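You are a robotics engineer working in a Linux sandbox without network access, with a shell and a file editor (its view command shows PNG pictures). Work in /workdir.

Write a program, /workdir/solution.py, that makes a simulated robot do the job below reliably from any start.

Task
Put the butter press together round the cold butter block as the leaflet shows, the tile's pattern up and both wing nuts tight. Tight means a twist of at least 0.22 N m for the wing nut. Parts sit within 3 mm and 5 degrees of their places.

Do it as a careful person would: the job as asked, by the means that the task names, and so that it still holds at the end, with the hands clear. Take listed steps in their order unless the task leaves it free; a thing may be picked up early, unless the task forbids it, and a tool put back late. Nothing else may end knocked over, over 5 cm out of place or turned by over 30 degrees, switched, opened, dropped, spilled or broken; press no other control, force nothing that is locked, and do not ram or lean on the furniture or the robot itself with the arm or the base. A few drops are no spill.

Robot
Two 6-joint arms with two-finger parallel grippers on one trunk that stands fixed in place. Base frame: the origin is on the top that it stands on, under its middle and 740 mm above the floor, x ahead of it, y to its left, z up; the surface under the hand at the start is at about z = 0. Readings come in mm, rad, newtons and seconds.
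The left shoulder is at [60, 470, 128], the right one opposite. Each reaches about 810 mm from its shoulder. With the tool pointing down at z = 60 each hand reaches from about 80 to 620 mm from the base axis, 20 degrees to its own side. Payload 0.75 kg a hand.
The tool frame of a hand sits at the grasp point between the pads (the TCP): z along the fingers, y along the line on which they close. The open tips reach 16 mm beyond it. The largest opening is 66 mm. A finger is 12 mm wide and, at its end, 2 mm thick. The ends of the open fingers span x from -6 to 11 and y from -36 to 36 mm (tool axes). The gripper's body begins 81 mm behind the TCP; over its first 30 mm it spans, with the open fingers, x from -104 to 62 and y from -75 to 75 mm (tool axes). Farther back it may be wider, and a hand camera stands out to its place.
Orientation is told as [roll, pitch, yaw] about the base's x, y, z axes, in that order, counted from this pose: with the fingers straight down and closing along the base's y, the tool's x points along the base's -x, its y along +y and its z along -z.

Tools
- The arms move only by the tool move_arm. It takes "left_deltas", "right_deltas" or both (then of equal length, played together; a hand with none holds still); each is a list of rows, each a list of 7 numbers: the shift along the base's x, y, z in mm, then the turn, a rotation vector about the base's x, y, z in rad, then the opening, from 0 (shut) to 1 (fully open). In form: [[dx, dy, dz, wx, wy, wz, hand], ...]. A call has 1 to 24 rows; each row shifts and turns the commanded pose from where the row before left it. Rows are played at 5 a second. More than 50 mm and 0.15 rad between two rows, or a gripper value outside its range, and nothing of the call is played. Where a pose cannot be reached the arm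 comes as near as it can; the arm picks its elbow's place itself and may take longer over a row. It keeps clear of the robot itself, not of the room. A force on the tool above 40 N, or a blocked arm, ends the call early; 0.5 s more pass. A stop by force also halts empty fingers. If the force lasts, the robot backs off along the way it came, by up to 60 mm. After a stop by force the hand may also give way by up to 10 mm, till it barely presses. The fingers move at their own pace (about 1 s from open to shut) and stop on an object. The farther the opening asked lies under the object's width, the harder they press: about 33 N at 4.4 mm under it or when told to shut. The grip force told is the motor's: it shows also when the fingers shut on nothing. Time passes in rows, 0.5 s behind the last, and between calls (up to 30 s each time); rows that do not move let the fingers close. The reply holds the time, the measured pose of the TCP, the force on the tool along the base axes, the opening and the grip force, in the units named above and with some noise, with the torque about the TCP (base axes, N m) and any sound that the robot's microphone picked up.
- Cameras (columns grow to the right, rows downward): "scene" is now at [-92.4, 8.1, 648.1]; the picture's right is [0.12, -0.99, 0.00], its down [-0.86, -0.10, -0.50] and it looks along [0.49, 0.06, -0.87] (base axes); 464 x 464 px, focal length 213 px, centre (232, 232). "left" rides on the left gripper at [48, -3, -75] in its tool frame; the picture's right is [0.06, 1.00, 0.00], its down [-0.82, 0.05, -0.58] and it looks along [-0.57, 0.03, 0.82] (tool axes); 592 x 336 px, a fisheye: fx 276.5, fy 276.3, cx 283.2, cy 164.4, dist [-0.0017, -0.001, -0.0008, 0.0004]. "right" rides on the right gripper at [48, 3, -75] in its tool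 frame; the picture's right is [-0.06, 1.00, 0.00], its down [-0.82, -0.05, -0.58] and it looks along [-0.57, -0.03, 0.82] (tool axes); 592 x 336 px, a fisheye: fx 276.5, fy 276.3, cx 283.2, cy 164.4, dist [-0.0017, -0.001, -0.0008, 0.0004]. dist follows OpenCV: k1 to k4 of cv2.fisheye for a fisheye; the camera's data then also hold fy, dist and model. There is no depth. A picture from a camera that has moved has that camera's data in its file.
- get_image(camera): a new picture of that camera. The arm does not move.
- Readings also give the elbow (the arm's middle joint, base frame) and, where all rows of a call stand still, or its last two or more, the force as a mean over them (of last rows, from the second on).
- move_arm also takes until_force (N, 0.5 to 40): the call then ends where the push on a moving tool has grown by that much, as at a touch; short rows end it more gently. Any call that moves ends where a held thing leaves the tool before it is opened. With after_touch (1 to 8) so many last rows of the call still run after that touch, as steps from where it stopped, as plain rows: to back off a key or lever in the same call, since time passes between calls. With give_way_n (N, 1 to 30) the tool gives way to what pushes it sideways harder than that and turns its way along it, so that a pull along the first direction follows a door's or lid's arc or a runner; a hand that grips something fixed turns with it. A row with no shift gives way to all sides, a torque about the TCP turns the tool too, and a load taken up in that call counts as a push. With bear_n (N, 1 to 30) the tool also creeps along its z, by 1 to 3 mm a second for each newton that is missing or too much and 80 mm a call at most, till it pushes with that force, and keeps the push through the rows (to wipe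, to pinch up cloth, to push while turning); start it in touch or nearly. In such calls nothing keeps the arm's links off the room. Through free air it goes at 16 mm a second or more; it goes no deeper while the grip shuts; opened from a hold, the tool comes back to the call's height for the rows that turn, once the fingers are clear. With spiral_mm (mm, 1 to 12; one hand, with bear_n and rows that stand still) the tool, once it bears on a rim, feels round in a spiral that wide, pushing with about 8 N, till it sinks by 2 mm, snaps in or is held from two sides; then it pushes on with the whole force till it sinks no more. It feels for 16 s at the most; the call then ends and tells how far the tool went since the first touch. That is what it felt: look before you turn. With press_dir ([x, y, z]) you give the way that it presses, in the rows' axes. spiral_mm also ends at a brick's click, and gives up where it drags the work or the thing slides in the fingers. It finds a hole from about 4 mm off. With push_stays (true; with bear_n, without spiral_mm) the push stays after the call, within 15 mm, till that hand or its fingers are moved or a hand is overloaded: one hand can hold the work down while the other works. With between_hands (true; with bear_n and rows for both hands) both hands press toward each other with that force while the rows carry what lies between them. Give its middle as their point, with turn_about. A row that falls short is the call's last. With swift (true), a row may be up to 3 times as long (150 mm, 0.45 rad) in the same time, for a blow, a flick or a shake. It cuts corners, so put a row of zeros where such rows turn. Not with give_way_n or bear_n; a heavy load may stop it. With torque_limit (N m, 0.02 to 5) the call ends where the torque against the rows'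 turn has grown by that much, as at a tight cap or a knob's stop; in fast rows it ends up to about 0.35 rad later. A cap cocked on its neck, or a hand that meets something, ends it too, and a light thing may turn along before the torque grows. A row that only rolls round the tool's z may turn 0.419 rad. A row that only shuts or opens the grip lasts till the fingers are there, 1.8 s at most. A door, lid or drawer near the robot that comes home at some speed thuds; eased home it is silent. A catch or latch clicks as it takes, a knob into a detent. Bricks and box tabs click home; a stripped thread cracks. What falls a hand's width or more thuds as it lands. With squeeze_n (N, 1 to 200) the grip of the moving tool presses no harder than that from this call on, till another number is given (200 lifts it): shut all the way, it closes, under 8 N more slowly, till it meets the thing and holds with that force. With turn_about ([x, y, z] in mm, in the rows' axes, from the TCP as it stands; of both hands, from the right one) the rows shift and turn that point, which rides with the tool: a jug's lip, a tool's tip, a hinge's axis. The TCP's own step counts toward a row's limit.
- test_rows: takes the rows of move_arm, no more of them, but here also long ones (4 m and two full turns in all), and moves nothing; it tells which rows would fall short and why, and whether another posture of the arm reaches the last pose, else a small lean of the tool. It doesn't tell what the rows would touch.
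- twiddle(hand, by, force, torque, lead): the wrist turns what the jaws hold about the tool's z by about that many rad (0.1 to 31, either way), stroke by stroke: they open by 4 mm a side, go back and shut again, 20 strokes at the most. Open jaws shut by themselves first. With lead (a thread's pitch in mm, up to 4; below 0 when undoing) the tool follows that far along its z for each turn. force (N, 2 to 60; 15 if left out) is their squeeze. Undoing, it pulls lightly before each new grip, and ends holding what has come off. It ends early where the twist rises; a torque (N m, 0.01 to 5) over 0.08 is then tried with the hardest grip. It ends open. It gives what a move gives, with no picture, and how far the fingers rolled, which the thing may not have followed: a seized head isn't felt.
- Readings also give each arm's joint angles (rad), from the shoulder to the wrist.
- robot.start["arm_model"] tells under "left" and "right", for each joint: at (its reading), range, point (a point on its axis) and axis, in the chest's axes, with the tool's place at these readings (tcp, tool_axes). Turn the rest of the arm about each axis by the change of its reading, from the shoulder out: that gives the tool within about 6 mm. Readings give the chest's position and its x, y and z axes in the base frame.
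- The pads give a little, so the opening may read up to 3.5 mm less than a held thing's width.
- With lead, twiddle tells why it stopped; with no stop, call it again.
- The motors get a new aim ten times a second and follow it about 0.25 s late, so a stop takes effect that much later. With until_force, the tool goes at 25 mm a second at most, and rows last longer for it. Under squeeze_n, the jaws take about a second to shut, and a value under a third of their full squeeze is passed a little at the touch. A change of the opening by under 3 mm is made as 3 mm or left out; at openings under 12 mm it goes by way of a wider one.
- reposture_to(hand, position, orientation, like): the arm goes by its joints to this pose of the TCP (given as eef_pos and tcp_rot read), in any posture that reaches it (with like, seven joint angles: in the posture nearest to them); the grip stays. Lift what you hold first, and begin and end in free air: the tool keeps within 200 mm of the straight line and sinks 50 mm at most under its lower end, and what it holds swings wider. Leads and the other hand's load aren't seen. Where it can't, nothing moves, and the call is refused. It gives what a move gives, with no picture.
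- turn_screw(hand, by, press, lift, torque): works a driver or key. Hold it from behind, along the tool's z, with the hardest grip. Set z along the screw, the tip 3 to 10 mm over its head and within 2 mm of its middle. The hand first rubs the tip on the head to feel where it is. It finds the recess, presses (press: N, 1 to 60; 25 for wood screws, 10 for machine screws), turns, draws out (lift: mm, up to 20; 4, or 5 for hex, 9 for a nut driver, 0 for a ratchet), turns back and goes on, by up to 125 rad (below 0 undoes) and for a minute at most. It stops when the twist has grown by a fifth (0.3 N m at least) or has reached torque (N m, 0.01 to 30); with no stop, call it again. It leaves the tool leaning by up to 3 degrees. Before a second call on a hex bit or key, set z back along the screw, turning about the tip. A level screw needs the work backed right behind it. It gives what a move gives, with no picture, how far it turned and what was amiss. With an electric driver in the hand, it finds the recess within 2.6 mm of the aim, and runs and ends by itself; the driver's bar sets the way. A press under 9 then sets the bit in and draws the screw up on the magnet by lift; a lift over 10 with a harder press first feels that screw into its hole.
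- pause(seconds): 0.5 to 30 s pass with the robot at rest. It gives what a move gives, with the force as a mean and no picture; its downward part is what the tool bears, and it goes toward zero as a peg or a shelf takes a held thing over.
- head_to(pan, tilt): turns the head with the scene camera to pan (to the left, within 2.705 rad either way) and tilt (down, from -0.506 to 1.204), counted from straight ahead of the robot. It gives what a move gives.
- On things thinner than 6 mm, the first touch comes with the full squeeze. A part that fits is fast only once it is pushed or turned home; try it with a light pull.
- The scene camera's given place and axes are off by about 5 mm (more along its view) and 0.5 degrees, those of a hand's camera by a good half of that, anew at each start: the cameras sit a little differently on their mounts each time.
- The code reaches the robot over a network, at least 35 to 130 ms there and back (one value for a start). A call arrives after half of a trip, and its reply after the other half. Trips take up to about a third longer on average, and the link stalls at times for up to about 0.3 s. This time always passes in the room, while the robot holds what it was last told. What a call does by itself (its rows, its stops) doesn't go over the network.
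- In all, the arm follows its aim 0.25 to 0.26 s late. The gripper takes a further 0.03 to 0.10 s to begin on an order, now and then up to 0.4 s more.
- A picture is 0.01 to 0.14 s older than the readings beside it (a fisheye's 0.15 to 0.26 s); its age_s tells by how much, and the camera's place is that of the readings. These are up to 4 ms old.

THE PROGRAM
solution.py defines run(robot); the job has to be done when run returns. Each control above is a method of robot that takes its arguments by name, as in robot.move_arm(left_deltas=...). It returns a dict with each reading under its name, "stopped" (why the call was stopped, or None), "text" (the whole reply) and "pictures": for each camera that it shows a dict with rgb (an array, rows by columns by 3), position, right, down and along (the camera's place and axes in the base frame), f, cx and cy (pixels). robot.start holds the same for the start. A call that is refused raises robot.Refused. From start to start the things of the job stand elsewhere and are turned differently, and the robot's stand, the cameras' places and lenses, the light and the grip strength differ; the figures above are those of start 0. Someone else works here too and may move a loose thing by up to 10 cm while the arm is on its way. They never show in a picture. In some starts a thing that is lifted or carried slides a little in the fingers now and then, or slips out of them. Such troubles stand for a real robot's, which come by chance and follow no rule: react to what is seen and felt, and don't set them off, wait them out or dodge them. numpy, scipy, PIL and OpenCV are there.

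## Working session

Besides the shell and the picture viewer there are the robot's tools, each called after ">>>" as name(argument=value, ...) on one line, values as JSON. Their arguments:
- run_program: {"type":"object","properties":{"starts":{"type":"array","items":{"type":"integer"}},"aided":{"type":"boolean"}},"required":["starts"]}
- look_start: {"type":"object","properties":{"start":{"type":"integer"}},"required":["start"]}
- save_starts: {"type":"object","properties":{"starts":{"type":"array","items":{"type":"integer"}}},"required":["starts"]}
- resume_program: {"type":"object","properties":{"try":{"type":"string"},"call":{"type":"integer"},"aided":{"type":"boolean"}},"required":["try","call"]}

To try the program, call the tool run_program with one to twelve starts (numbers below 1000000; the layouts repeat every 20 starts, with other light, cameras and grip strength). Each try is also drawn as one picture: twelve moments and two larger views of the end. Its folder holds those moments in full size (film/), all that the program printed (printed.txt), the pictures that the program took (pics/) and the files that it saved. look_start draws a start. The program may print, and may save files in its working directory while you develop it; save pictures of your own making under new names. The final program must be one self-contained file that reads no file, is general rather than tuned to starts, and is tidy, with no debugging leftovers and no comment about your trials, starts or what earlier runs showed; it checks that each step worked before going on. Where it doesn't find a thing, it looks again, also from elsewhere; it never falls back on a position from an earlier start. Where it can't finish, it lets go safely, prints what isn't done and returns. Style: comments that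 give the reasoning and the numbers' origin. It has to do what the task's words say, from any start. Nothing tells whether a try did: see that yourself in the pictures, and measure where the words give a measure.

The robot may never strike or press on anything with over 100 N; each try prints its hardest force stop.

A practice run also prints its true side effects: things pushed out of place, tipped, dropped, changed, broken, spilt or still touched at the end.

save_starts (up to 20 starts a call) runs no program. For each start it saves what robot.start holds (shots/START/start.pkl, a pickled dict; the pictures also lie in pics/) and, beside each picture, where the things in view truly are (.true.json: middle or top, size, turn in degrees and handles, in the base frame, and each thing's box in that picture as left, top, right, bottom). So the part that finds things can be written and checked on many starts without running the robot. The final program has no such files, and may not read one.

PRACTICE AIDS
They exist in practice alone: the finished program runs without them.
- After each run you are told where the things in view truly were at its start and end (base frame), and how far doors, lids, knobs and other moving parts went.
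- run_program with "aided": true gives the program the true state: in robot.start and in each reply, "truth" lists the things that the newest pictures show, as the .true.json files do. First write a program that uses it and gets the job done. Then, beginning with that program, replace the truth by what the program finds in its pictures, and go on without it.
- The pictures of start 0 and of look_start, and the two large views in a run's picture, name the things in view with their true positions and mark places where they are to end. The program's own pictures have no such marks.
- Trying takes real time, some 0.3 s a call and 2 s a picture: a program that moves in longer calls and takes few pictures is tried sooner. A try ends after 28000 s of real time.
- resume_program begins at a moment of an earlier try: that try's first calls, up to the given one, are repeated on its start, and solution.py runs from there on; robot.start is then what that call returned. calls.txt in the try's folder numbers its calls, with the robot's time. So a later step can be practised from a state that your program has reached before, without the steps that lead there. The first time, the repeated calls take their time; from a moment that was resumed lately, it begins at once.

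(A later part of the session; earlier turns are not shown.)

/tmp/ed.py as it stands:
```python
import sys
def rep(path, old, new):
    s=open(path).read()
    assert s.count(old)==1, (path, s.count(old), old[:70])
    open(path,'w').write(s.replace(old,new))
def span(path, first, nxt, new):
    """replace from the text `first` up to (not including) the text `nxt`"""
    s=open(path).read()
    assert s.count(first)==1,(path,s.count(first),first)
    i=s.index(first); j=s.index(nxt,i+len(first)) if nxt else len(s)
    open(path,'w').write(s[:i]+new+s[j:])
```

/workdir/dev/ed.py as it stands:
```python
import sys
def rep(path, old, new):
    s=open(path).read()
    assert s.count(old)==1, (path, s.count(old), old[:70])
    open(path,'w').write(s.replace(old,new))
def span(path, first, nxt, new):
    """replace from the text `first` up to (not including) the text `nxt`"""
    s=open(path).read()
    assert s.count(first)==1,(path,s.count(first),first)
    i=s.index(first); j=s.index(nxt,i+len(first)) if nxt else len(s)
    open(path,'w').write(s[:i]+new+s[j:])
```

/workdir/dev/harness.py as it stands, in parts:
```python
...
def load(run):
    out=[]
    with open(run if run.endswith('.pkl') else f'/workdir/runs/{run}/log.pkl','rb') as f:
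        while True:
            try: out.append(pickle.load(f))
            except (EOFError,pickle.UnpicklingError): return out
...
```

>>> run_program(starts=[61,62,63,64,65,66,67,68,69,70,71,100], aided=true)

```text
start 61: the program ran to its end; ended at 2365 s after 1221 calls; force stops 0; side effects: none; picture: runs/039_start61/film.png
truly, at the start (base frame, mm): butter press base middle [344.0, 46.0, 68.0], turned -90.0 degrees; pattern tile middle [187.0, -327.0, 18.0], turned -122.0 degrees; cold butter block middle [167.0, -146.0, 23.0], turned 72.0 degrees; long side board middle [202.0, 387.0, 40.0], turned -96.0 degrees; short end board middle [329.0, 406.0, 36.0], turned -96.0 degrees; spacer collar middle [466.0, -355.0, 11.0], turned -94.0 degrees; long side board middle [260.0, 381.0, 40.0], turned -96.0 degrees; short end board middle [328.0, 280.0, 36.0], turned -96.0 degrees; spacer collar middle [424.0, -348.0, 14.0], turned -94.0 degrees; red peg middle [407.0, 431.0, 39.0], turned 84.0 degrees; red peg middle [404.0, 395.0, 39.0], turned 84.0 degrees; red peg middle [400.0, 359.0, 39.0], turned 84.0 degrees; red peg middle [397.0, 323.0, 39.0], turned 84.0 degrees; plunger bar middle [320.0, -272.0, 23.0], turned -90.0 degrees; wing nut middle [418.0, -109.0, 9.0], turned 47.0 degrees; wing nut middle [391.0, -399.0, 17.0], turned -141.0 degrees
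truly, at the end (base frame, mm): butter press base middle [224.0, 22.0, 68.0], turned -39.0 degrees; long side board middle [202.0, -4.0, 54.0], turned -39.0 degrees; short end board middle [180.0, 57.0, 58.0], turned -129.0 degrees; spacer collar middle [302.0, -40.0, 111.0], turned -60.0 degrees; long side board middle [245.0, 49.0, 54.0], turned -39.0 degrees; short end board middle [267.0, -13.0, 58.0], turned -129.0 degrees; spacer collar middle [146.0, 85.0, 113.0], turned -48.0 degrees; red peg middle [172.0, 3.0, 43.0], turned -74.0 degrees; red peg middle [215.0, -32.0, 43.0], turned 20.0 degrees; red peg middle [231.0, 77.0, 43.0], turned -161.0 degrees; red peg middle [275.0, 42.0, 43.0], turned -168.0 degrees; plunger bar middle [223.0, 22.0, 91.0], turned -39.0 degrees; wing nut middle [302.0, -40.0, 129.0], turned 55.0 degrees; wing nut middle [146.0, 85.0, 132.0], turned 81.0 degrees; green parts board middle [298.0, 347.0, 12.0], turned -95.0 degrees; green parts board middle [320.0, -272.0, 4.0], turned -90.0 degrees
3333s real, cpu 125, mem 215 9 troubles | done

start 62: the program ran to its end; ended at 127 s after 65 calls; force stops 0; side effects: none; picture: runs/039_start62/film.png
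truly, at the start (base frame, mm): butter press base middle [322.0, 1.0, 68.0], turned -177.0 degrees; pattern tile middle [220.0, -345.0, 17.0], turned -117.0 degrees; cold butter block middle [253.0, -163.0, 25.0], turned 32.0 degrees; long side board middle [256.0, 409.0, 40.0], turned -96.0 degrees; short end board middle [382.0, 428.0, 36.0], turned -96.0 degrees; spacer collar middle [515.0, -233.0, 12.0], turned 176.0 degrees; long side board middle [313.0, 403.0, 40.0], turned -96.0 degrees; short end board middle [381.0, 301.0, 36.0], turned -96.0 degrees; spacer collar middle [312.0, -278.0, 14.0], turned -62.0 degrees; red peg middle [461.0, 451.0, 39.0], turned 84.0 degrees; red peg middle [458.0, 415.0, 39.0], turned 84.0 degrees; red peg middle [454.0, 379.0, 39.0], turned 84.0 degrees; red peg middle [450.0, 344.0, 39.0], turned 84.0 degrees; plunger bar middle [370.0, -222.0, 23.0], turned -90.0 degrees; wing nut middle [445.0, -257.0, 17.0], turned -9.0 degrees; wing nut middle [445.0, -102.0, 17.0], turned -19.0 degrees
truly, at the end (base frame, mm): butter press base middle [322.0, 1.0, 68.0], turned -177.0 degrees; pattern tile middle [220.0, -345.0, 17.0], turned -117.0 degrees; cold butter block middle [253.0, -163.0, 25.0], turned 32.0 degrees; long side board middle [256.0, 409.0, 40.0], turned -96.0 degrees; short end board middle [382.0, 428.0, 36.0], turned -96.0 degrees; spacer collar middle [515.0, -233.0, 12.0], turned 176.0 degrees; long side board middle [313.0, 403.0, 40.0], turned -96.0 degrees; short end board middle [381.0, 301.0, 36.0], turned -96.0 degrees; spacer collar middle [312.0, -278.0, 14.0], turned -62.0 degrees; red peg middle [461.0, 451.0, 39.0], turned 84.0 degrees; red peg middle [458.0, 415.0, 39.0], turned 84.0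 degrees; red peg middle [454.0, 379.0, 39.0], turned 84.0 degrees; red peg middle [450.0, 344.0, 39.0], turned 84.0 degrees; plunger bar middle [370.0, -222.0, 23.0], turned -90.0 degrees; wing nut middle [445.0, -257.0, 17.0], turned -9.0 degrees; wing nut middle [445.0, -102.0, 17.0], turned -19.0 degrees
161s real, cpu 11, mem 193 0 troubles | p1_arm.Mishap: the right hand does not find the base and its mat

start 63: the program ran to its end; ended at 2765 s after 1431 calls; force stops 0; side effects: none; picture: runs/039_start63/film.png
truly, at the start (base frame, mm): butter press base middle [319.0, 80.0, 68.0], turned 65.0 degrees; pattern tile middle [216.0, -287.0, 16.0], turned -123.0 degrees; cold butter block middle [102.0, -129.0, 17.0], turned -4.0 degrees; long side board middle [268.0, 455.0, 40.0], turned -97.0 degrees; short end board middle [395.0, 471.0, 36.0], turned -97.0 degrees; spacer collar middle [422.0, -275.0, 14.0], turned 1.0 degrees; long side board middle [325.0, 448.0, 40.0], turned -97.0 degrees; short end board middle [390.0, 344.0, 36.0], turned -97.0 degrees; spacer collar middle [425.0, -234.0, 14.0], turned 180.0 degrees; red peg middle [474.0, 493.0, 39.0], turned 83.0 degrees; red peg middle [470.0, 457.0, 39.0], turned 83.0 degrees; red peg middle [465.0, 421.0, 39.0], turned 83.0 degrees; red peg middle [460.0, 385.0, 39.0], turned 83.0 degrees; plunger bar middle [370.0, -222.0, 23.0], turned -90.0 degrees; wing nut middle [514.0, -278.0, 10.0], turned -76.0 degrees; wing nut middle [512.0, -187.0, 17.0], turned 116.0 degrees
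truly, at the end (base frame, mm): butter press base middle [210.0, 33.0, 68.0], turned -10.0 degrees; long side board middle [205.0, -1.0, 54.0], turned 170.0 degrees; short end board middle [156.0, 43.0, 58.0], turned 80.0 degrees; spacer collar middle [113.0, 51.0, 113.0], turned 46.0 degrees; long side board middle [217.0, 66.0, 54.0], turned 169.0 degrees; short end board middle [266.0, 23.0, 58.0], turned -101.0 degrees; spacer collar middle [309.0, 15.0, 111.0], turned -138.0 degrees; red peg middle [247.0, 75.0, 43.0], turned 158.0 degrees; red peg middle [229.0, -19.0, 43.0], turned 44.0 degrees; red peg middle [175.0, -9.0, 43.0], turned 46.0 degrees; red peg middle [192.0, 86.0, 43.0], turned 46.0 degrees; plunger bar middle [210.0, 33.0, 91.0], turned 170.0 degrees; wing nut middle [112.0, 51.0, 131.0], turned 176.0 degrees; wing nut middle [309.0, 15.0, 129.0], turned -6.0 degrees; green parts board middle [362.0, 412.0, 12.0], turned -97.0 degrees; vinegar cruet middle [275.0, -690.0, 46.0], turned 90.0 degrees
4259s real, cpu 144, mem 213 10 troubles | done

start 64: the program ran to its end; ended at 2050 s after 1016 calls; force stops 0; side effects: bp collar0 is still touched; picture: runs/039_start64/film.png
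truly, at the start (base frame, mm): butter press base middle [305.0, 109.0, 68.0], turned 167.0 degrees; pattern tile middle [182.0, -279.0, 14.0], turned -155.0 degrees; cold butter block middle [213.0, -187.0, 23.0], turned -171.0 degrees; long side board middle [247.0, 432.0, 40.0], turned -104.0 degrees; short end board middle [375.0, 433.0, 36.0], turned -104.0 degrees; spacer collar middle [455.0, -85.0, 11.0], turned -21.0 degrees; long side board middle [304.0, 418.0, 40.0], turned -104.0 degrees; short end board middle [356.0, 308.0, 36.0], turned -104.0 degrees; spacer collar middle [449.0, -359.0, 11.0], turned -93.0 degrees; red peg middle [457.0, 445.0, 39.0], turned 76.0 degrees; red peg middle [448.0, 410.0, 39.0], turned 76.0 degrees; red peg middle [439.0, 376.0, 39.0], turned 76.0 degrees; red peg middle [431.0, 341.0, 39.0], turned 76.0 degrees; plunger bar middle [370.0, -222.0, 23.0], turned -90.0 degrees; wing nut middle [523.0, -237.0, 9.0], turned 3.0 degrees; wing nut middle [474.0, -307.0, 17.0], turned 127.0 degrees
truly, at the end (base frame, mm): butter press base middle [216.0, 20.0, 68.0], turned 171.0 degrees; long side board middle [211.0, -13.0, 54.0], turned 171.0 degrees; short end board middle [161.0, 29.0, 58.0], turned -99.0 degrees; spacer collar middle [315.0, 5.0, 112.0], turned -9.0 degrees; long side board middle [222.0, 54.0, 54.0], turned 171.0 degrees; short end board middle [272.0, 11.0, 58.0], turned -100.0 degrees; red peg middle [251.0, 63.0, 43.0], turned 159.0 degrees; red peg middle [237.0, -31.0, 43.0], turned 87.0 degrees; red peg middle [182.0, -22.0, 43.0], turned -65.0 degrees; red peg middle [196.0, 72.0, 43.0], turned 166.0 degrees; plunger bar middle [215.0, 19.0, 91.0], turned 171.0 degrees; wing nut middle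 [315.0, 5.0, 131.0], turned 26.0 degrees; wing nut middle [117.0, 36.0, 131.0], turned -73.0 degrees; green parts board middle [370.0, -222.0, 4.0], turned -90.0 degrees; green parts board middle [336.0, 379.0, 12.0], turned -104.0 degrees; butter press leaflet middle [639.0, 76.0, 133.0], turned -90.0 degrees
2824s real, cpu 106, mem 216 8 troubles | p1_arm.Mishap: too many attempts have failed

start 65: the program ran to its end; ended at 427 s after 217 calls; force stops 0; side effects: none; picture: runs/039_start65/film.png
truly, at the start (base frame, mm): butter press base middle [344.0, 126.0, 68.0], turned -176.0 degrees; pattern tile middle [215.0, -348.0, 16.0], turned 159.0 degrees; cold butter block middle [172.0, -161.0, 17.0], turned -103.0 degrees; long side board middle [260.0, 392.0, 40.0], turned -89.0 degrees; short end board middle [383.0, 427.0, 36.0], turned -89.0 degrees; spacer collar middle [474.0, -283.0, 14.0], turned 135.0 degrees; long side board middle [318.0, 393.0, 40.0], turned -89.0 degrees; short end board middle [398.0, 301.0, 36.0], turned -89.0 degrees; spacer collar middle [488.0, -86.0, 11.0], turned -111.0 degrees; red peg middle [459.0, 460.0, 39.0], turned 91.0 degrees; red peg middle [459.0, 424.0, 39.0], turned 91.0 degrees; red peg middle [460.0, 388.0, 39.0], turned 91.0 degrees; red peg middle [461.0, 352.0, 39.0], turned 91.0 degrees; plunger bar middle [345.0, -307.0, 23.0], turned -85.0 degrees; wing nut middle [290.0, -138.0, 17.0], turned 69.0 degrees; wing nut middle [504.0, -357.0, 9.0], turned 150.0 degrees
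truly, at the end (base frame, mm): butter press base middle [230.0, 29.0, 68.0], turned 165.0 degrees; pattern tile middle [215.0, -348.0, 16.0], turned 159.0 degrees; cold butter block middle [172.0, -161.0, 17.0], turned -103.0 degrees; long side board middle [260.0, 392.0, 40.0], turned -89.0 degrees; short end board middle [383.0, 427.0, 36.0], turned -89.0 degrees; spacer collar middle [474.0, -283.0, 14.0], turned 135.0 degrees; long side board middle [318.0, 393.0, 40.0], turned -89.0 degrees; short end board middle [398.0, 301.0, 36.0], turned -89.0 degrees; spacer collar middle [488.0, -86.0, 11.0], turned -111.0 degrees; red peg middle [459.0, 460.0, 39.0], turned 91.0 degrees; red peg middle [459.0, 424.0, 39.0], turned 91.0 degrees; red peg middle [460.0, 388.0, 39.0], turned 91.0 degrees; red peg middle [461.0, 352.0, 39.0], turned 91.0 degrees; plunger bar middle [345.0, -307.0, 23.0], turned -85.0 degrees; wing nut middle [290.0, -138.0, 17.0], turned 69.0 degrees; wing nut middle [504.0, -357.0, 9.0], turned 150.0 degrees
508s real, cpu 44, mem 214 8 troubles | p1_arm.Mishap: too many attempts have failed

start 66: the program ran to its end; ended at 1995 s after 1015 calls; force stops 0; side effects: none; picture: runs/039_start66/film.png
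truly, at the start (base frame, mm): butter press base middle [321.0, -48.0, 68.0], turned 171.0 degrees; pattern tile middle [243.0, -345.0, 18.0], turned -26.0 degrees; cold butter block middle [259.0, -212.0, 25.0], turned 84.0 degrees; long side board middle [252.0, 317.0, 40.0], turned -97.0 degrees; short end board middle [379.0, 333.0, 36.0], turned -97.0 degrees; spacer collar middle [470.0, -188.0, 14.0], turned 10.0 degrees; long side board middle [310.0, 310.0, 40.0], turned -97.0 degrees; short end board middle [375.0, 207.0, 36.0], turned -97.0 degrees; spacer collar middle [496.0, -343.0, 10.0], turned -25.0 degrees; red peg middle [459.0, 355.0, 39.0], turned 83.0 degrees; red peg middle [454.0, 319.0, 39.0], turned 83.0 degrees; red peg middle [450.0, 284.0, 39.0], turned 83.0 degrees; red peg middle [445.0, 248.0, 39.0], turned 83.0 degrees; plunger bar middle [347.0, -306.0, 23.0], turned -91.0 degrees; wing nut middle [395.0, -331.0, 17.0], turned 92.0 degrees; wing nut middle [408.0, -226.0, 17.0], turned -72.0 degrees
truly, at the end (base frame, mm): butter press base middle [229.0, 16.0, 68.0], turned 163.0 degrees; long side board middle [219.0, -16.0, 54.0], turned -17.0 degrees; short end board middle [176.0, 33.0, 58.0], turned 73.0 degrees; spacer collar middle [134.0, 46.0, 111.0], turned 74.0 degrees; long side board middle [240.0, 49.0, 54.0], turned -17.0 degrees; short end board middle [283.0, 0.0, 58.0], turned -107.0 degrees; spacer collar middle [325.0, -14.0, 111.0], turned 18.0 degrees; red peg middle [189.0, -21.0, 43.0], turned 39.0 degrees; red peg middle [242.0, -37.0, 43.0], turned 86.0 degrees; red peg middle [217.0, 70.0, 43.0], turned -141.0 degrees; red peg middle [270.0, 54.0, 43.0], turned -163.0 degrees; plunger bar middle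 [230.0, 15.0, 90.0], turned 163.0 degrees; wing nut middle [134.0, 46.0, 130.0], turned 90.0 degrees; wing nut middle [325.0, -13.0, 130.0], turned 89.0 degrees; green parts board middle [347.0, -306.0, 4.0], turned -91.0 degrees; green parts board middle [345.0, 276.0, 12.0], turned -97.0 degrees
2968s real, cpu 91, mem 215 2 troubles | done

start 67: the program ran to its end; ended at 2075 s after 1032 calls; force stops 0; side effects: none; picture: runs/039_start67/film.png
truly, at the start (base frame, mm): butter press base middle [337.0, 67.0, 68.0], turned 4.0 degrees; pattern tile middle [243.0, -259.0, 18.0], turned 15.0 degrees; cold butter block middle [198.0, -152.0, 22.0], turned -180.0 degrees; long side board middle [237.0, 330.0, 40.0], turned -85.0 degrees; short end board middle [358.0, 373.0, 36.0], turned -85.0 degrees; spacer collar middle [391.0, -303.0, 14.0], turned 156.0 degrees; long side board middle [295.0, 335.0, 40.0], turned -85.0 degrees; short end board middle [380.0, 248.0, 36.0], turned -85.0 degrees; spacer collar middle [497.0, -209.0, 14.0], turned 2.0 degrees; red peg middle [431.0, 411.0, 39.0], turned 95.0 degrees; red peg middle [434.0, 375.0, 39.0], turned 95.0 degrees; red peg middle [437.0, 339.0, 39.0], turned 95.0 degrees; red peg middle [440.0, 303.0, 39.0], turned 95.0 degrees; plunger bar middle [348.0, -236.0, 23.0], turned -104.0 degrees; wing nut middle [460.0, -294.0, 17.0], turned 49.0 degrees; wing nut middle [406.0, -261.0, 17.0], turned -1.0 degrees
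truly, at the end (base frame, mm): butter press base middle [226.0, 16.0, 68.0], turned -18.0 degrees; long side board middle [216.0, -16.0, 54.0], turned -18.0 degrees; short end board middle [173.0, 33.0, 58.0], turned 72.0 degrees; long side board middle [237.0, 48.0, 54.0], turned -18.0 degrees; short end board middle [280.0, -1.0, 58.0], turned -108.0 degrees; spacer collar middle [322.0, -14.0, 111.0], turned 26.0 degrees; red peg middle [186.0, -21.0, 43.0], turned 38.0 degrees; red peg middle [238.0, -38.0, 43.0], turned 39.0 degrees; red peg middle [214.0, 70.0, 43.0], turned -138.0 degrees; red peg middle [267.0, 53.0, 43.0], turned -164.0 degrees; plunger bar middle [227.0, 15.0, 91.0], turned 162.0 degrees; wing nut middle [322.0, -14.0, 130.0], turned 18.0 degrees; wing nut middle [131.0, 46.0, 130.0], turned -123.0 degrees; green parts board middle [339.0, 309.0, 12.0], turned -85.0 degrees; green parts board middle [347.0, -236.0, 4.0], turned -104.0 degrees; vinegar cruet middle [275.0, -740.0, 46.0], turned 90.0 degrees
3309s real, cpu 93, mem 215 4 troubles | done

start 68: the program ran to its end; ended at 2355 s after 1193 calls; force stops 0; side effects: none; picture: runs/039_start68/film.png
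truly, at the start (base frame, mm): butter press base middle [381.0, 30.0, 68.0], turned -7.0 degrees; pattern tile middle [190.0, -334.0, 16.0], turned -143.0 degrees; cold butter block middle [270.0, -151.0, 25.0], turned -92.0 degrees; long side board middle [233.0, 405.0, 40.0], turned -91.0 degrees; short end board middle [358.0, 434.0, 36.0], turned -91.0 degrees; spacer collar middle [497.0, -336.0, 12.0], turned -12.0 degrees; long side board middle [291.0, 403.0, 40.0], turned -91.0 degrees; short end board middle [367.0, 307.0, 36.0], turned -91.0 degrees; spacer collar middle [340.0, -105.0, 14.0], turned -95.0 degrees; red peg middle [435.0, 464.0, 39.0], turned 89.0 degrees; red peg middle [434.0, 428.0, 39.0], turned 89.0 degrees; red peg middle [433.0, 392.0, 39.0], turned 89.0 degrees; red peg middle [432.0, 356.0, 39.0], turned 89.0 degrees; plunger bar middle [367.0, -294.0, 23.0], turned -99.0 degrees; wing nut middle [448.0, -166.0, 17.0], turned 44.0 degrees; wing nut middle [427.0, -351.0, 17.0], turned 81.0 degrees
truly, at the end (base frame, mm): butter press base middle [222.0, 18.0, 68.0], turned -15.0 degrees; long side board middle [213.0, -15.0, 54.0], turned -15.0 degrees; short end board middle [168.0, 32.0, 58.0], turned 75.0 degrees; spacer collar middle [126.0, 43.0, 114.0], turned -14.0 degrees; long side board middle [231.0, 51.0, 54.0], turned -15.0 degrees; short end board middle [276.0, 4.0, 58.0], turned -105.0 degrees; spacer collar middle [319.0, -7.0, 110.0], turned -33.0 degrees; red peg middle [183.0, -21.0, 43.0], turned -71.0 degrees; red peg middle [237.0, -35.0, 43.0], turned -70.0 degrees; red peg middle [206.0, 71.0, 43.0], turned -139.0 degrees; red peg middle [261.0, 57.0, 43.0], turned 131.0 degrees; plunger bar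 middle [223.0, 18.0, 91.0], turned 166.0 degrees; wing nut middle [319.0, -7.0, 129.0], turned -47.0 degrees; wing nut middle [125.0, 43.0, 132.0], turned 149.0 degrees; green parts board middle [331.0, 373.0, 12.0], turned -91.0 degrees; vinegar cruet middle [275.0, -690.0, 46.0], turned 90.0 degrees
3439s real, cpu 120, mem 216 8 troubles | done

start 69: the program ran to its end; ended at 1515 s after 766 calls; force stops 1, the hardest at 382 N; side effects: none; picture: runs/039_start69/film.png
truly, at the start (base frame, mm): butter press base middle [328.0, -8.0, 68.0], turned -45.0 degrees; pattern tile middle [238.0, -441.0, 18.0], turned -69.0 degrees; cold butter block middle [207.0, -218.0, 22.0], turned 115.0 degrees; long side board middle [263.0, 351.0, 40.0], turned -92.0 degrees; short end board middle [388.0, 378.0, 36.0], turned -92.0 degrees; spacer collar middle [459.0, -205.0, 14.0], turned 126.0 degrees; long side board middle [321.0, 349.0, 40.0], turned -92.0 degrees; short end board middle [396.0, 252.0, 36.0], turned -92.0 degrees; spacer collar middle [498.0, -458.0, 11.0], turned -31.0 degrees; red peg middle [466.0, 407.0, 39.0], turned 88.0 degrees; red peg middle [464.0, 371.0, 39.0], turned 88.0 degrees; red peg middle [463.0, 335.0, 39.0], turned 88.0 degrees; red peg middle [462.0, 299.0, 39.0], turned 88.0 degrees; plunger bar middle [365.0, -284.0, 23.0], turned -103.0 degrees; wing nut middle [445.0, -442.0, 17.0], turned -65.0 degrees; wing nut middle [526.0, -405.0, 8.0], turned 116.0 degrees
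truly, at the end (base frame, mm): butter press base middle [128.0, -215.0, 68.0], turned -27.0 degrees; pattern tile middle [128.0, -215.0, 32.0], turned -27.0 degrees; cold butter block middle [129.0, -221.0, 59.0], turned -27.0 degrees; long side board middle [113.0, -246.0, 54.0], turned -27.0 degrees; short end board middle [78.0, -191.0, 58.0], turned -116.0 degrees; spacer collar middle [431.0, -237.0, 10.0], turned 89.0 degrees; long side board middle [143.0, -185.0, 54.0], turned -27.0 degrees; short end board middle [178.0, -241.0, 58.0], turned -116.0 degrees; spacer collar middle [528.0, -550.0, 6.0], turned -111.0 degrees; red peg middle [82.0, -245.0, 43.0], turned -60.0 degrees; red peg middle [132.0, -270.0, 43.0], turned 30.0 degrees; red peg middle [125.0, -160.0, 43.0], turned -151.0 degrees; red peg middle [175.0, -185.0, 40.0], turned -133.0 degrees; plunger bar middle [354.0, -343.0, 23.0], turned -89.0 degrees; wing nut middle [490.0, -496.0, 15.0], turned -19.0 degrees; wing nut middle [622.0, -408.0, 8.0], turned 153.0 degrees
1619s real, cpu 75, mem 214 8 troubles | p1_arm.Mishap: too many attempts have failed

start 70: the program ran to its end; ended at 1875 s after 958 calls; force stops 0; side effects: none; picture: runs/039_start70/film.png
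truly, at the start (base frame, mm): butter press base middle [293.0, -37.0, 68.0], turned -156.0 degrees; pattern tile middle [258.0, -445.0, 18.0], turned 98.0 degrees; cold butter block middle [115.0, -253.0, 17.0], turned -96.0 degrees; long side board middle [241.0, 300.0, 40.0], turned -76.0 degrees; short end board middle [354.0, 361.0, 36.0], turned -76.0 degrees; spacer collar middle [463.0, -246.0, 11.0], turned -7.0 degrees; long side board middle [297.0, 314.0, 40.0], turned -76.0 degrees; short end board middle [396.0, 242.0, 36.0], turned -76.0 degrees; spacer collar middle [407.0, -216.0, 14.0], turned -142.0 degrees; red peg middle [420.0, 410.0, 39.0], turned 104.0 degrees; red peg middle [429.0, 375.0, 39.0], turned 104.0 degrees; red peg middle [437.0, 340.0, 39.0], turned 104.0 degrees; red peg middle [446.0, 305.0, 39.0], turned 104.0 degrees; plunger bar middle [327.0, -325.0, 23.0], turned -79.0 degrees; wing nut middle [427.0, -342.0, 21.0], turned -169.0 degrees; wing nut middle [420.0, -432.0, 17.0], turned -159.0 degrees
truly, at the end (base frame, mm): butter press base middle [228.0, 22.0, 68.0], turned 165.0 degrees; long side board middle [219.0, -11.0, 54.0], turned -15.0 degrees; short end board middle [174.0, 36.0, 58.0], turned 75.0 degrees; spacer collar middle [323.0, -4.0, 114.0], turned 143.0 degrees; long side board middle [237.0, 55.0, 54.0], turned -15.0 degrees; short end board middle [282.0, 7.0, 58.0], turned -106.0 degrees; spacer collar middle [131.0, 48.0, 110.0], turned -101.0 degrees; red peg middle [188.0, -17.0, 43.0], turned 46.0 degrees; red peg middle [242.0, -31.0, 43.0], turned 55.0 degrees; red peg middle [213.0, 75.0, 43.0], turned -139.0 degrees; red peg middle [267.0, 60.0, 43.0], turned -150.0 degrees; plunger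 bar middle [227.0, 21.0, 91.0], turned 165.0 degrees; wing nut middle [324.0, -4.0, 132.0], turned 121.0 degrees; wing nut middle [131.0, 48.0, 129.0], turned 154.0 degrees; green parts board middle [327.0, -325.0, 4.0], turned -79.0 degrees; green parts board middle [344.0, 296.0, 12.0], turned -76.0 degrees
2694s real, cpu 97, mem 215 3 troubles | done

start 71: the program ran to its end; ended at 2571 s after 1317 calls; force stops 0; side effects: none; picture: runs/039_start71/film.png
truly, at the start (base frame, mm): butter press base middle [311.0, -72.0, 68.0], turned 178.0 degrees; pattern tile middle [259.0, -422.0, 18.0], turned -101.0 degrees; cold butter block middle [228.0, -234.0, 25.0], turned 130.0 degrees; long side board middle [256.0, 346.0, 40.0], turned -97.0 degrees; short end board middle [383.0, 363.0, 36.0], turned -97.0 degrees; spacer collar middle [449.0, -220.0, 14.0], turned 94.0 degrees; long side board middle [314.0, 339.0, 40.0], turned -97.0 degrees; short end board middle [380.0, 236.0, 36.0], turned -97.0 degrees; spacer collar middle [462.0, -354.0, 14.0], turned 36.0 degrees; red peg middle [462.0, 385.0, 39.0], turned 83.0 degrees; red peg middle [458.0, 349.0, 39.0], turned 83.0 degrees; red peg middle [454.0, 313.0, 39.0], turned 83.0 degrees; red peg middle [449.0, 278.0, 39.0], turned 83.0 degrees; plunger bar middle [360.0, -316.0, 23.0], turned -86.0 degrees; wing nut middle [494.0, -433.0, 17.0], turned 29.0 degrees; wing nut middle [516.0, -262.0, 9.0], turned -96.0 degrees
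truly, at the end (base frame, mm): butter press base middle [222.0, 6.0, 68.0], turned 165.0 degrees; long side board middle [213.0, -27.0, 54.0], turned -15.0 degrees; short end board middle [169.0, 21.0, 58.0], turned 75.0 degrees; spacer collar middle [319.0, -20.0, 111.0], turned 124.0 degrees; long side board middle [232.0, 38.0, 54.0], turned -15.0 degrees; short end board middle [276.0, -9.0, 58.0], turned -106.0 degrees; red peg middle [182.0, -33.0, 43.0], turned -49.0 degrees; red peg middle [237.0, -48.0, 43.0], turned 41.0 degrees; red peg middle [207.0, 59.0, 43.0], turned -139.0 degrees; red peg middle [262.0, 45.0, 43.0], turned 155.0 degrees; plunger bar middle [223.0, 5.0, 91.0], turned 165.0 degrees; wing nut middle [126.0, 32.0, 131.0], turned 107.0 degrees; wing nut middle [319.0, -21.0, 129.0], turned -64.0 degrees; green parts board middle [350.0, 304.0, 12.0], turned -97.0 degrees; green parts board middle [360.0, -316.0, 4.0], turned -86.0 degrees; vinegar cruet middle [275.0, -790.0, 46.0], turned 90.0 degrees
3702s real, cpu 114, mem 215 15 troubles | done

start 100: the program ran to its end; ended at 197 s after 2502 calls; force stops 0; side effects: none; picture: runs/039_start100/film.png
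truly, at the start (base frame, mm): butter press base middle [355.0, 46.0, 68.0], turned -89.0 degrees; pattern tile middle [237.0, -375.0, 18.0], turned 179.0 degrees; cold butter block middle [215.0, -218.0, 23.0], turned 11.0 degrees; long side board middle [237.0, 411.0, 40.0], turned -105.0 degrees; short end board middle [365.0, 411.0, 36.0], turned -105.0 degrees; spacer collar middle [302.0, -174.0, 14.0], turned 2.0 degrees; long side board middle [293.0, 397.0, 40.0], turned -105.0 degrees; short end board middle [345.0, 286.0, 36.0], turned -105.0 degrees; spacer collar middle [481.0, -257.0, 14.0], turned -133.0 degrees; red peg middle [447.0, 422.0, 39.0], turned 75.0 degrees; red peg middle [438.0, 388.0, 39.0], turned 75.0 degrees; red peg middle [428.0, 353.0, 39.0], turned 75.0 degrees; red peg middle [419.0, 318.0, 39.0], turned 75.0 degrees; plunger bar middle [373.0, -289.0, 23.0], turned -89.0 degrees; wing nut middle [554.0, -336.0, 9.0], turned -126.0 degrees; wing nut middle [505.0, -414.0, 17.0], turned -12.0 degrees
truly, at the end (base frame, mm): butter press base middle [355.0, 46.0, 68.0], turned -89.0 degrees; pattern tile middle [237.0, -375.0, 18.0], turned 179.0 degrees; cold butter block middle [215.0, -218.0, 23.0], turned 11.0 degrees; long side board middle [237.0, 411.0, 40.0], turned -105.0 degrees; short end board middle [365.0, 411.0, 36.0], turned -105.0 degrees; spacer collar middle [302.0, -174.0, 14.0], turned 2.0 degrees; long side board middle [293.0, 397.0, 40.0], turned -105.0 degrees; short end board middle [345.0, 286.0, 36.0], turned -105.0 degrees; spacer collar middle [481.0, -257.0, 14.0], turned -133.0 degrees; red peg middle [447.0, 422.0, 39.0], turned 75.0 degrees; red peg middle [438.0, 388.0, 39.0], turned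 75.0 degrees; red peg middle [428.0, 353.0, 39.0], turned 75.0 degrees; red peg middle [419.0, 318.0, 39.0], turned 75.0 degrees; plunger bar middle [373.0, -289.0, 23.0], turned -89.0 degrees; wing nut middle [554.0, -336.0, 9.0], turned -126.0 degrees; wing nut middle [505.0, -414.0, 17.0], turned -12.0 degrees
423s real, cpu 9, mem 103 0 troubles |
```

```bash
cd /workdir; tail -9 /tmp/mem.log; grep -n -B14 -A12 '382\|limit at' runs/039_start69/out.txt | cut -c1-200 | head -70
```

```text
16:10:29
Mem:            3984         480        3543          13         169        3504
0.03 0.06 0.14 2/131 8903
16:12:29
Mem:            3984         481        3543          13         167        3502
0.06 0.05 0.13 2/130 8908
16:14:29
Mem:            3984         355        3656          13         193        3629
0.05 0.05 0.11 2/127 8914
138- -> [ 7.4 -4.1  1.1  1.7  0.3  4.9]
139- held 0.0 0.0 [-0. -0. -0. -0. -0.  0.]
140- sits 0.72 0.76 [ 0.2  7.8 -0.  -0.5 -0.3 -2.1] T[1,-1,-2|z43 y-144 t0]
141-== peg [28. 48.] call 390 t 750.2
142- seen 0.76 [-0.  1. -2.] slope 0.01 T[1,1,-3|z39 y88 t0]
143- grips 0.0 inf 0 False
144- near 0.83 [0.03 0.08 0.2 ]
145- shut 12.6 [-1.5 -3.8  3.6 -0.4  0.5 -1. ] [-1.   0.2  4.1]
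146- held 0.83 0.5 [   5.4 -101.4    0.     2.9    0.1   -0.1]
147- hover 0 [-132.4    9.4   -0.3    1.3   -3.3   22. ]
148- press [-132.5   10.2    1.7    1.7   -3.3   17.6] [-0.7  1.6  7.7]
149-   16.8(1.3,-0.8) 12.8(2.4,-1.1) 8.7(4.5,-0.5)
150- -> [ -3.5 -10.9   6.6   4.4  -0.6   7.4]
151- held 0.86 0.16 [ 0.2 43.1 -0.  -1.8 -0.   0.7]
152:  ! 420 stopped in row 5 (left hand): the force on the tool passed its limit at 382 N (the reading 76.72
153:Trouble: stopped in row 5 (left hand): the force on the tool passed its limit at 382 N (the readings are from after the stop); the commanded pose is now the measured one.
154-Trouble: the base is nowhere to be seen.
155-Trouble: the base is nowhere to be seen.
156-Trouble: the base is nowhere to be seen.
157-== peg [28. 48.] call 468 t 900.3
158- found peg 0.38 [ 48. 403.  29.] 0.21 T[-170,336,-14|z43 y-144 t0]
159-  ! 480  24.62
160-  ! 482  22.94
161- seen 0.22 [ -2. -15.   5.] slope 1.36 T[-172,321,-9|z43 y-144 t0]
162-Trouble: the peg is not where it was.
163-== peg [28. 48.] call 495 t 959.8
164-Trouble: a peg is nowhere to be seen.
165-== peg [28. 48.] call 588 t 1150.7
```

```bash
cd /workdir; for s in 61 63 64 65 66 67 68 69 70 71; do echo "#### $s"; awk '/^==/{k=$2" "$3" "$4" "$5; sub(/call.*/,"",k)} /^Trouble/{print "  " k " | " substr($0,10,80)}' runs/039_start$s/out.txt | uniq -c; done
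```

```text
#### 61
      1   wing nut [-100. 0.] | stopped in row 5 (right hand): the held thing left the tool; the commanded pose 
      3   wing nut [-100. 0.] | stopped in row 4 (right hand): the held thing left the tool; the commanded pose 
      1   wing nut [100. 0.] | stopped in row 4 (right hand): the held thing left the tool; the commanded pose 
      1   screw 0.4  | the fingers did not close on a wing nut.
      3   screw -4.0  | the fingers did not close on a wing nut.
#### 63
      1   peg [-28. 48.]  | the peg is not in its place.
      2   wing nut [-100. 0.] | stopped in row 8 (right hand): the held thing left the tool; the commanded pose 
      1   wing nut [100. 0.] | stopped in row 7 (right hand): the held thing left the tool; the commanded pose 
      2   wing nut [100. 0.] | the base is not where it was.
      4   screw -4.0  | the fingers did not close on a wing nut.
#### 64
      8   screw -4.0  | the fingers did not close on a wing nut.
#### 65
      8   pattern tile [0. 0.] | the fingers did not close on the pattern tile.
#### 66
      1   collar [-100. 0.]  | the collar is not where it was.
      1   wing nut [-100. 0.] | stopped in row 5 (right hand): the held thing left the tool; the commanded pose 
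#### 67
      3   wing nut [100. 0.] | the fingers did not close on the wing nut.
      1   screw -4.0  | the fingers did not close on a wing nut.
#### 68
      3   wing nut [-100. 0.] | stopped in row 5 (right hand): the held thing left the tool; the commanded pose 
      1   wing nut [-100. 0.] | stopped in row 10 (right hand): the held thing left the tool; the commanded pose
      1   wing nut [100. 0.] | stopped in row 5 (right hand): the held thing left the tool; the commanded pose 
      2   screw 0.4  | the fingers did not close on a wing nut.
      1   screw -4.0  | the fingers did not close on a wing nut.
#### 69
      1   peg [28. 48.]  | stopped in row 5 (left hand): the force on the tool passed its limit at 382 N (t
      3   peg [28. 48.]  | the base is nowhere to be seen.
      1   peg [28. 48.]  | the peg is not where it was.
      3   peg [28. 48.]  | a peg is nowhere to be seen.
#### 70
      3   wing nut [-100. 0.] | stopped in row 5 (right hand): the held thing left the tool; the commanded pose 
#### 71
      1   long board [ 0. | stopped in row 5 (left hand): the held thing left the tool; the commanded pose i
      1   peg [28. 48.]  | the base is not where it was.
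      3   screw 0.4  | the fingers did not close on a wing nut.
     10   screw -4.0  | the fingers did not close on a wing nut.
```

```bash
cd /workdir/dev; cat > t47.py <<'EOF'
import harness,sys,numpy as np
np.set_printoptions(precision=2,suppress=True,linewidth=200)
L=harness.load(sys.argv[1])
for n in range(int(sys.argv[2]),int(sys.argv[3])+1):
    name,kw,o=L[n]
    for side in ('left','right'):
        if side+'_deltas' in kw:
            print(n,side,len(kw[side+'_deltas']),'t',o['t'],o[side+'_eef_pos'],o[side+'_tcp_rot'],o[side+'_joint angles'],o[side+'_gripper_width'],o['stopped'])
            if n==int(sys.argv[3]): print(np.array(kw[side+'_deltas']));print(o['text'])
EOF
python3 t47.py 039_start69 416 420
```

```text
416 left 6 t 805.4 [266.7, 61.7, 78.8] [-0.147, 0.122, 1.283] [1.114, 0.302, 0.0, 1.688, -0.031, 0.963, 2.419] 12.6 None
417 left 6 t 807.1 [269.9, 62.4, 75.2] [-0.08, 0.114, 1.316] [1.087, 0.337, 0.0, 1.641, 0.019, 1.026, 2.4] 12.6 None
418 left 5 t 808.7 [274.2, 60.4, 74.2] [-0.002, 0.101, 1.292] [1.058, 0.389, 0.0, 1.559, 0.079, 1.124, 2.318] 12.6 None
420 left 5 t 811.0 [325.7, 107.2, 106.5] [-0.157, -0.122, 1.223] [1.025, 0.328, 0.0, 1.55, -0.206, 1.223, 2.304] 17.6 stopped in row 5 (left hand): the force on the tool passed its limit at 382 N (the readings are from after the stop); the commanded pose is now the measured one
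[[0.   0.   0.   0.   0.   0.   0.27]
 [0.   0.   0.   0.   0.   0.   0.27]
 [0.   0.   0.   0.   0.   0.   0.27]
 [0.   0.   0.   0.   0.   0.   0.27]
 [0.   0.   0.   0.   0.   0.   0.27]]
t: 811.0
left_eef_pos: [325.7, 107.2, 106.5]
left_tcp_rot: [-0.157, -0.122, 1.223]
left_wrist_force: [2.2, -4.4, -0.3]
left_mean force: [-5.07, 9.53, 13.14]
left_torque: [-0.08, 0.04, 0.04]
left_gripper_width: 17.6
left_grip_force: 0.0
left_joint angles: [1.025, 0.328, 0.0, 1.55, -0.206, 1.223, 2.304]
left_elbow: [138.9, 339.0, 393.0]
right_eef_pos: [257.3, -447.8, 262.9]
right_tcp_rot: [-0.003, 0.023, -0.075]
right_wrist_force: [0.6, -0.5, -0.5]
right_mean force: [-0.26, 0.12, 0.17]
right_torque: [0.01, -0.01, -0.02]
right_gripper_width: 65.9
right_grip_force: 0.0
right_joint angles: [0.112, -0.508, 0.0, 1.934, 0.0, 1.738, 0.185]
right_elbow: [-33.0, -480.1, 419.1]
left joints allow a turn about the tool's z of: [5.236, -0.698]
chest position: [0.1, -0.0, 127.9]
chest axes: [[1.0, 0.0, 0.0], [0.0, 1.0, 0.0], [0.0, 0.0, 1.0]]
head pan, tilt: [-0.086, 1.014]
stops so far: 1, the hardest at 382 N
stopped in row 5 (left hand): the force on the tool passed its limit at 382 N (the readings are from after the stop); the commanded pose is now the measured one
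```

View /workdir/runs/039_start69/film.png

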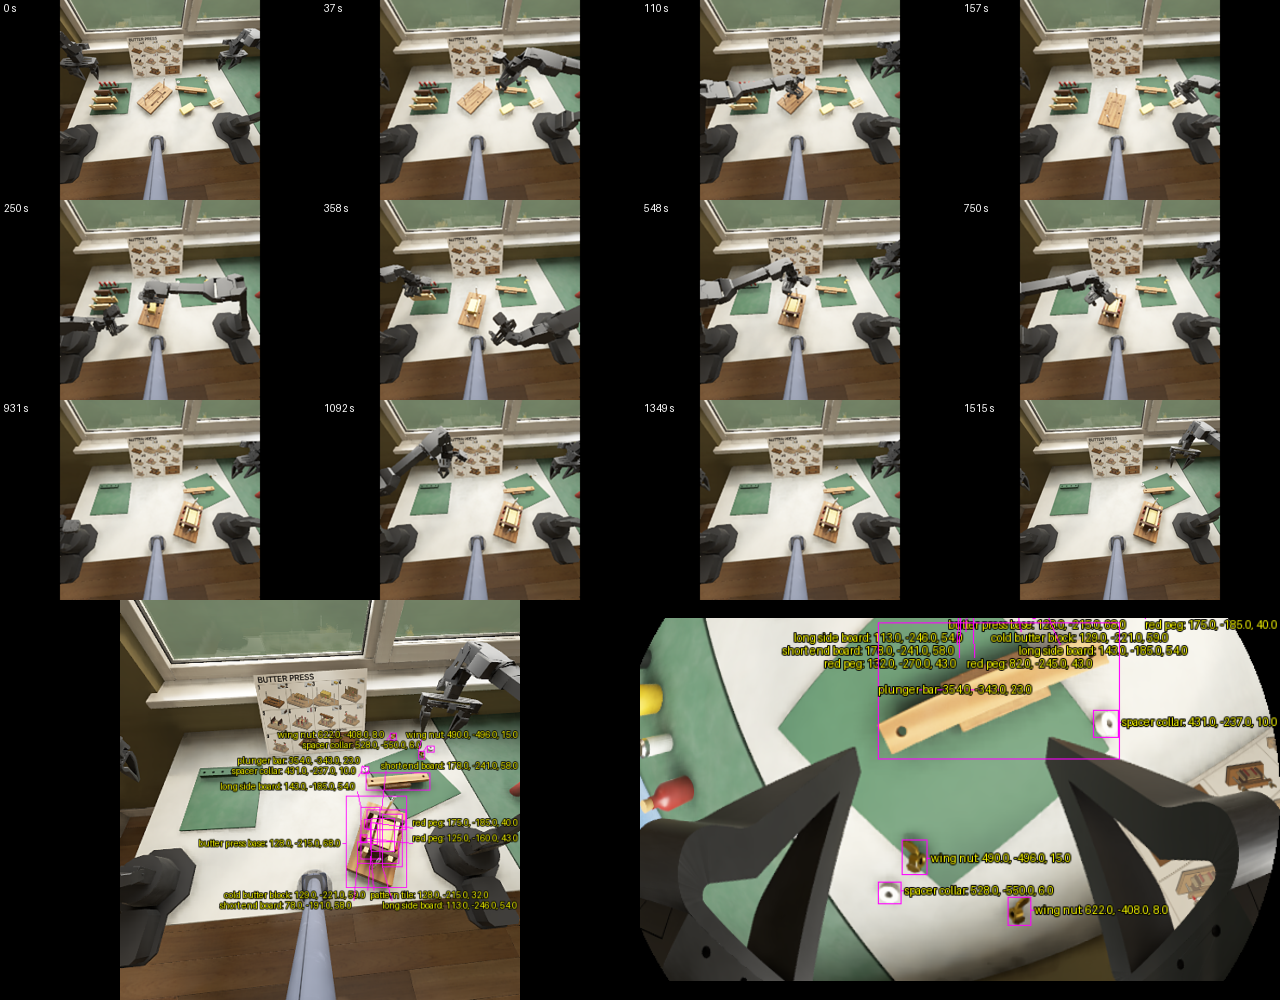

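```bash
cd /workdir; for s in 61 63 64 66 67 68 69 70 71; do echo "#### $s"; awk '/^==/{p=($2=="peg"); if(p) printf "%s %s", $3,$4} p&&/^ hover/{printf " H%s", substr($0,index($0,"]")-16)} p&&/^   [0-9]/{printf "%s", $0} p&&/^ ->/{printf " -> %s\n", substr($0,index($0,"]")-16)}' runs/039_start$s/out.txt | tr -s ' ' | cut -c1-200; done
```

```text
#### 61
[-28. -48.] H.7 -4. 18.2] 10.6(-1.1,-0.7) -> -1.4 -1.1 3.6]
[ 28. H-0.7 3.5 22.1] 20.9(-1.7,2.1) 17.5(-2.7,-1.9) 10.7(-3.0,-1.4) -> 1 -1.9 -0.7 6.8]
[-28. 48.] H 1.8 0.9 22.4] 9.3(1.2,1.2) -> 1 1.2 0.8 4.2]
[28. 48.] H. -2.9 22.1] 15.1(1.1,-0.2) 10.6(4.8,-0.7) -> 3 4.5 0.2 9.4]
#### 63
[-28. -48.] H.4 -2.1 22.3] 15.2(-0.4,-0.4) 11.4(1.5,-0.2) 6.2(1.8,-0.2) -> -0.2 0.2 4.4]
[ 28. H-0.8 4.3 21.4] 18.4(-1.0,4.0) 18.6(-2.6,-1.5) 18.6(-2.2,-4.4) 18.3(0.3,-3.3) 13.8(1.8,0.3) 9.5(1.9,0.2) -> 6 2.4 0.2 6.6]
[-28. 48.] H 0.1 1.2 22.1] 12.4(0.6,-0.7) d12.1 11.9(1.8,0.8) 9.1(3.0,0.5) -> 5 3.3 0.4 9. ]
 H 0.5 1.4 22.2] 9.2(2.9,-0.0) -> 1.7 0.5 6.2]
[-28. 48.] H 0.5 1.1 22.1] 9.2(2.1,-0.1) -> 2.1 -0.7 4.5]
[28. 48.] H.3 -2. 21.3] 10.8(1.5,-1.7) -> 5 1.9 -0.4 7. ]
#### 64
[-28. -48.] H. -2.8 22.5] 16.0(-0.6,1.2) 15.4(2.3,1.4) 3.8(1.3,-0.1) -> -0.5 0.5 2.5]
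[ 28. H-1. 2.2 20.8] 17.2(-0.8,1.9) 10.7(-1.7,-0.1) -> -1.5 -0.4 11.2]
[-28. 48.] H 0.5 2.5 22.1] 10.0(1.9,0.8) -> 9 1.6 -0. 6. ]
[28. 48.] H. -2.8 22.2] 17.1(1.3,-2.7) 13.0(3.4,-0.3) 7.7(4.5,-0.1) -> 2 3.8 -0.2 6.2]
#### 66
[-28. -48.] H.6 -3. 21.4] 16.4(-0.7,-0.4) 11.6(1.9,0.0) 5.5(2.2,-0.2) -> -0.3 -0.2 3.2]
[ 28. H-0.8 3. 23.6] 17.5(-1.8,1.9) 17.7(-1.7,-1.5) 17.5(-2.0,-6.1) 17.4(2.2,-2.4) 17.5(4.0,0.9) 17.2(5.2,4.3) 17.0(-0.8,7.4) 17.1(-1.2,7.1) -> -1.3 7. 17.1]
 H-2.8 2.3 21.7] 19.4(-2.4,2.1) 19.7(-2.6,-3.3) 19.6(-2.8,-7.4) 19.3(1.3,-3.3) 19.2(3.1,1.0) 19.1(4.0,4.3) 19.3(-1.4,7.2) 19.2(-1.6,7.4) -> -2.1 5. 19.3]
 H 1.2 2.8 18.9] 19.0(-0.0,2.2) 19.8(-2.2,-2.2) 19.6(0.3,-7.3) 19.3(4.3,-5.2) 16.3(5.0,1.1) 11.3(5.1,1.3) 11.2(4.9,1.4) 10.5(4.6,1.1) -> 4.3 1. 10.3]
[-28. 48.] H 1.5 -0. 22.9] 10.8(1.1,0.3) -> 3 1. -0.5 5.2]
[28. 48.] H.2 -1.7 22.4] 10.9(1.2,-2.2) -> 2.7 -0.5 9.1]
#### 67
[-28. -48.] H.1 -2.4 21.9] 18.7(-0.7,0.4) 13.3(1.4,-0.2) d2.7 -> 8 -1.2 0.7 2.7]
[ 28. H-1.1 2.8 19.6] 17.5(-1.0,2.7) 15.0(-1.5,0.2) 9.1(-1.7,0.6) -> -1.6 0.2 5.8]
[-28. 48.] H 0.8 2.6 20.3] 16.7(0.2,1.5) 12.3(-0.2,0.2) 8.4(-0.7,-0.2) -> 5 1.8 0.6 6.1]
[28. 48.] H.5 -3.3 21.1] 15.9(1.8,-0.3) 12.5(2.4,-0.8) 8.2(3.5,-0.4) -> 5 3.1 -0.4 6.9]
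#### 68
[-28. -48.] H.6 -2. 25.8] 17.3(-0.8,3.2) 17.4(0.8,3.5) 17.0(1.4,3.9) 16.5(-1.2,2.9) 15.8(-1.2,-1.4) 15.6(-1.8,-1.8) 13.7(-1.7,-1.5) 7.6(-0.7,-0.7) -> -0.7 -0.6 7.4]
[ 28. H-0.8 2.6 20.5] 17.6(-1.1,3.0) 15.4(-0.7,-0.5) 7.9(-2.3,-0.6) -> -1.7 -0.5 6.1]
[-28. 48.] H 1.1 2.7 21.9] 18.5(1.1,2.8) 15.8(0.5,-1.9) 8.6(0.4,-1.2) -> 8 2.3 -0.6 6.5]
[28. 48.] H.6 -3.6 22.5] 18.2(0.6,-2.7) 13.3(2.9,-1.0) 9.0(3.9,-1.0) -> 3.7 -0.6 7. ]
#### 69
[-28. -48.] H.3 -2. 21. ] 17.7(0.3,0.1) 13.0(2.7,0.1) 4.5(2.8,0.0) -> -0.1 -0.1 3.1]
[ 28. H-0.9 2.4 20.7] 19.5(-1.5,1.5) 13.9(-2.2,-0.5) d10.5 -> 1.2 0.6 10.3]
[-28. 48.] H 2.2 0.6 21.6] 11.7(1.3,0.6) d5.0 -> 1 1.7 0.3 4.9]
[28. 48.] H.3 -3.3 22. ] 16.8(1.3,-0.8) 12.8(2.4,-1.1) 8.7(4.5,-0.5) -> 4.4 -0.6 7.4]
[28. 48.][28. 48.][28. 48.][28. 48.]
#### 70
[-28. -48.] H.1 -1.9 21.1] 16.4(-0.2,0.2) 13.2(1.1,0.1) 7.1(1.5,0.4) -> 7 -0.4 -0.1 5.1]
[ 28. H-1.6 2.9 22. ] 17.5(-1.2,3.0) 13.4(-1.8,-0.3) 8.5(-2.0,-0.1) -> 1 -1.8 -0.2 3.8]
[-28. 48.] H 1.4 0.7 21.5] 9.5(0.8,0.7) -> 6 0.9 0.2 3.8]
[28. 48.] H.5 -4.5 22.6] 15.5(1.3,-4.0) 13.2(1.8,-1.2) 8.7(2.7,-0.9) -> 5 2.6 -0.1 5. ]
#### 71
[-28. -48.] H.3 -1. 23.6] 15.9(-0.4,2.1) 15.9(2.1,3.1) 15.5(2.7,4.0) 15.5(0.7,3.5) 13.5(-0.4,-0.6) 9.3(-0.7,-0.8) -> -0.9 -1.1 9.7]
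[ 28. H 0.2 3.4 25.1] 17.5(-0.9,2.7) 10.0(-1.4,0.1) -> -0.9 -0.5 8.7]
[-28. 48.] H 2.3 1.7 21.9] 17.2(0.4,0.7) 12.3(0.2,-0.1) 8.3(-0.5,-0.9) -> 1.3 0.2 6.5]
[28. 48.] H.5 -3. 22.4] 13.8(1.8,-0.3) 10.4(3.6,-1.0) -> 2 3.9 0.1 6.9]
[28. 48.] H.8 -3.5 23.4] 14.0(2.4,-0.6) 9.6(2.9,-1.1) -> 8 4.2 0.1 7.2]
```

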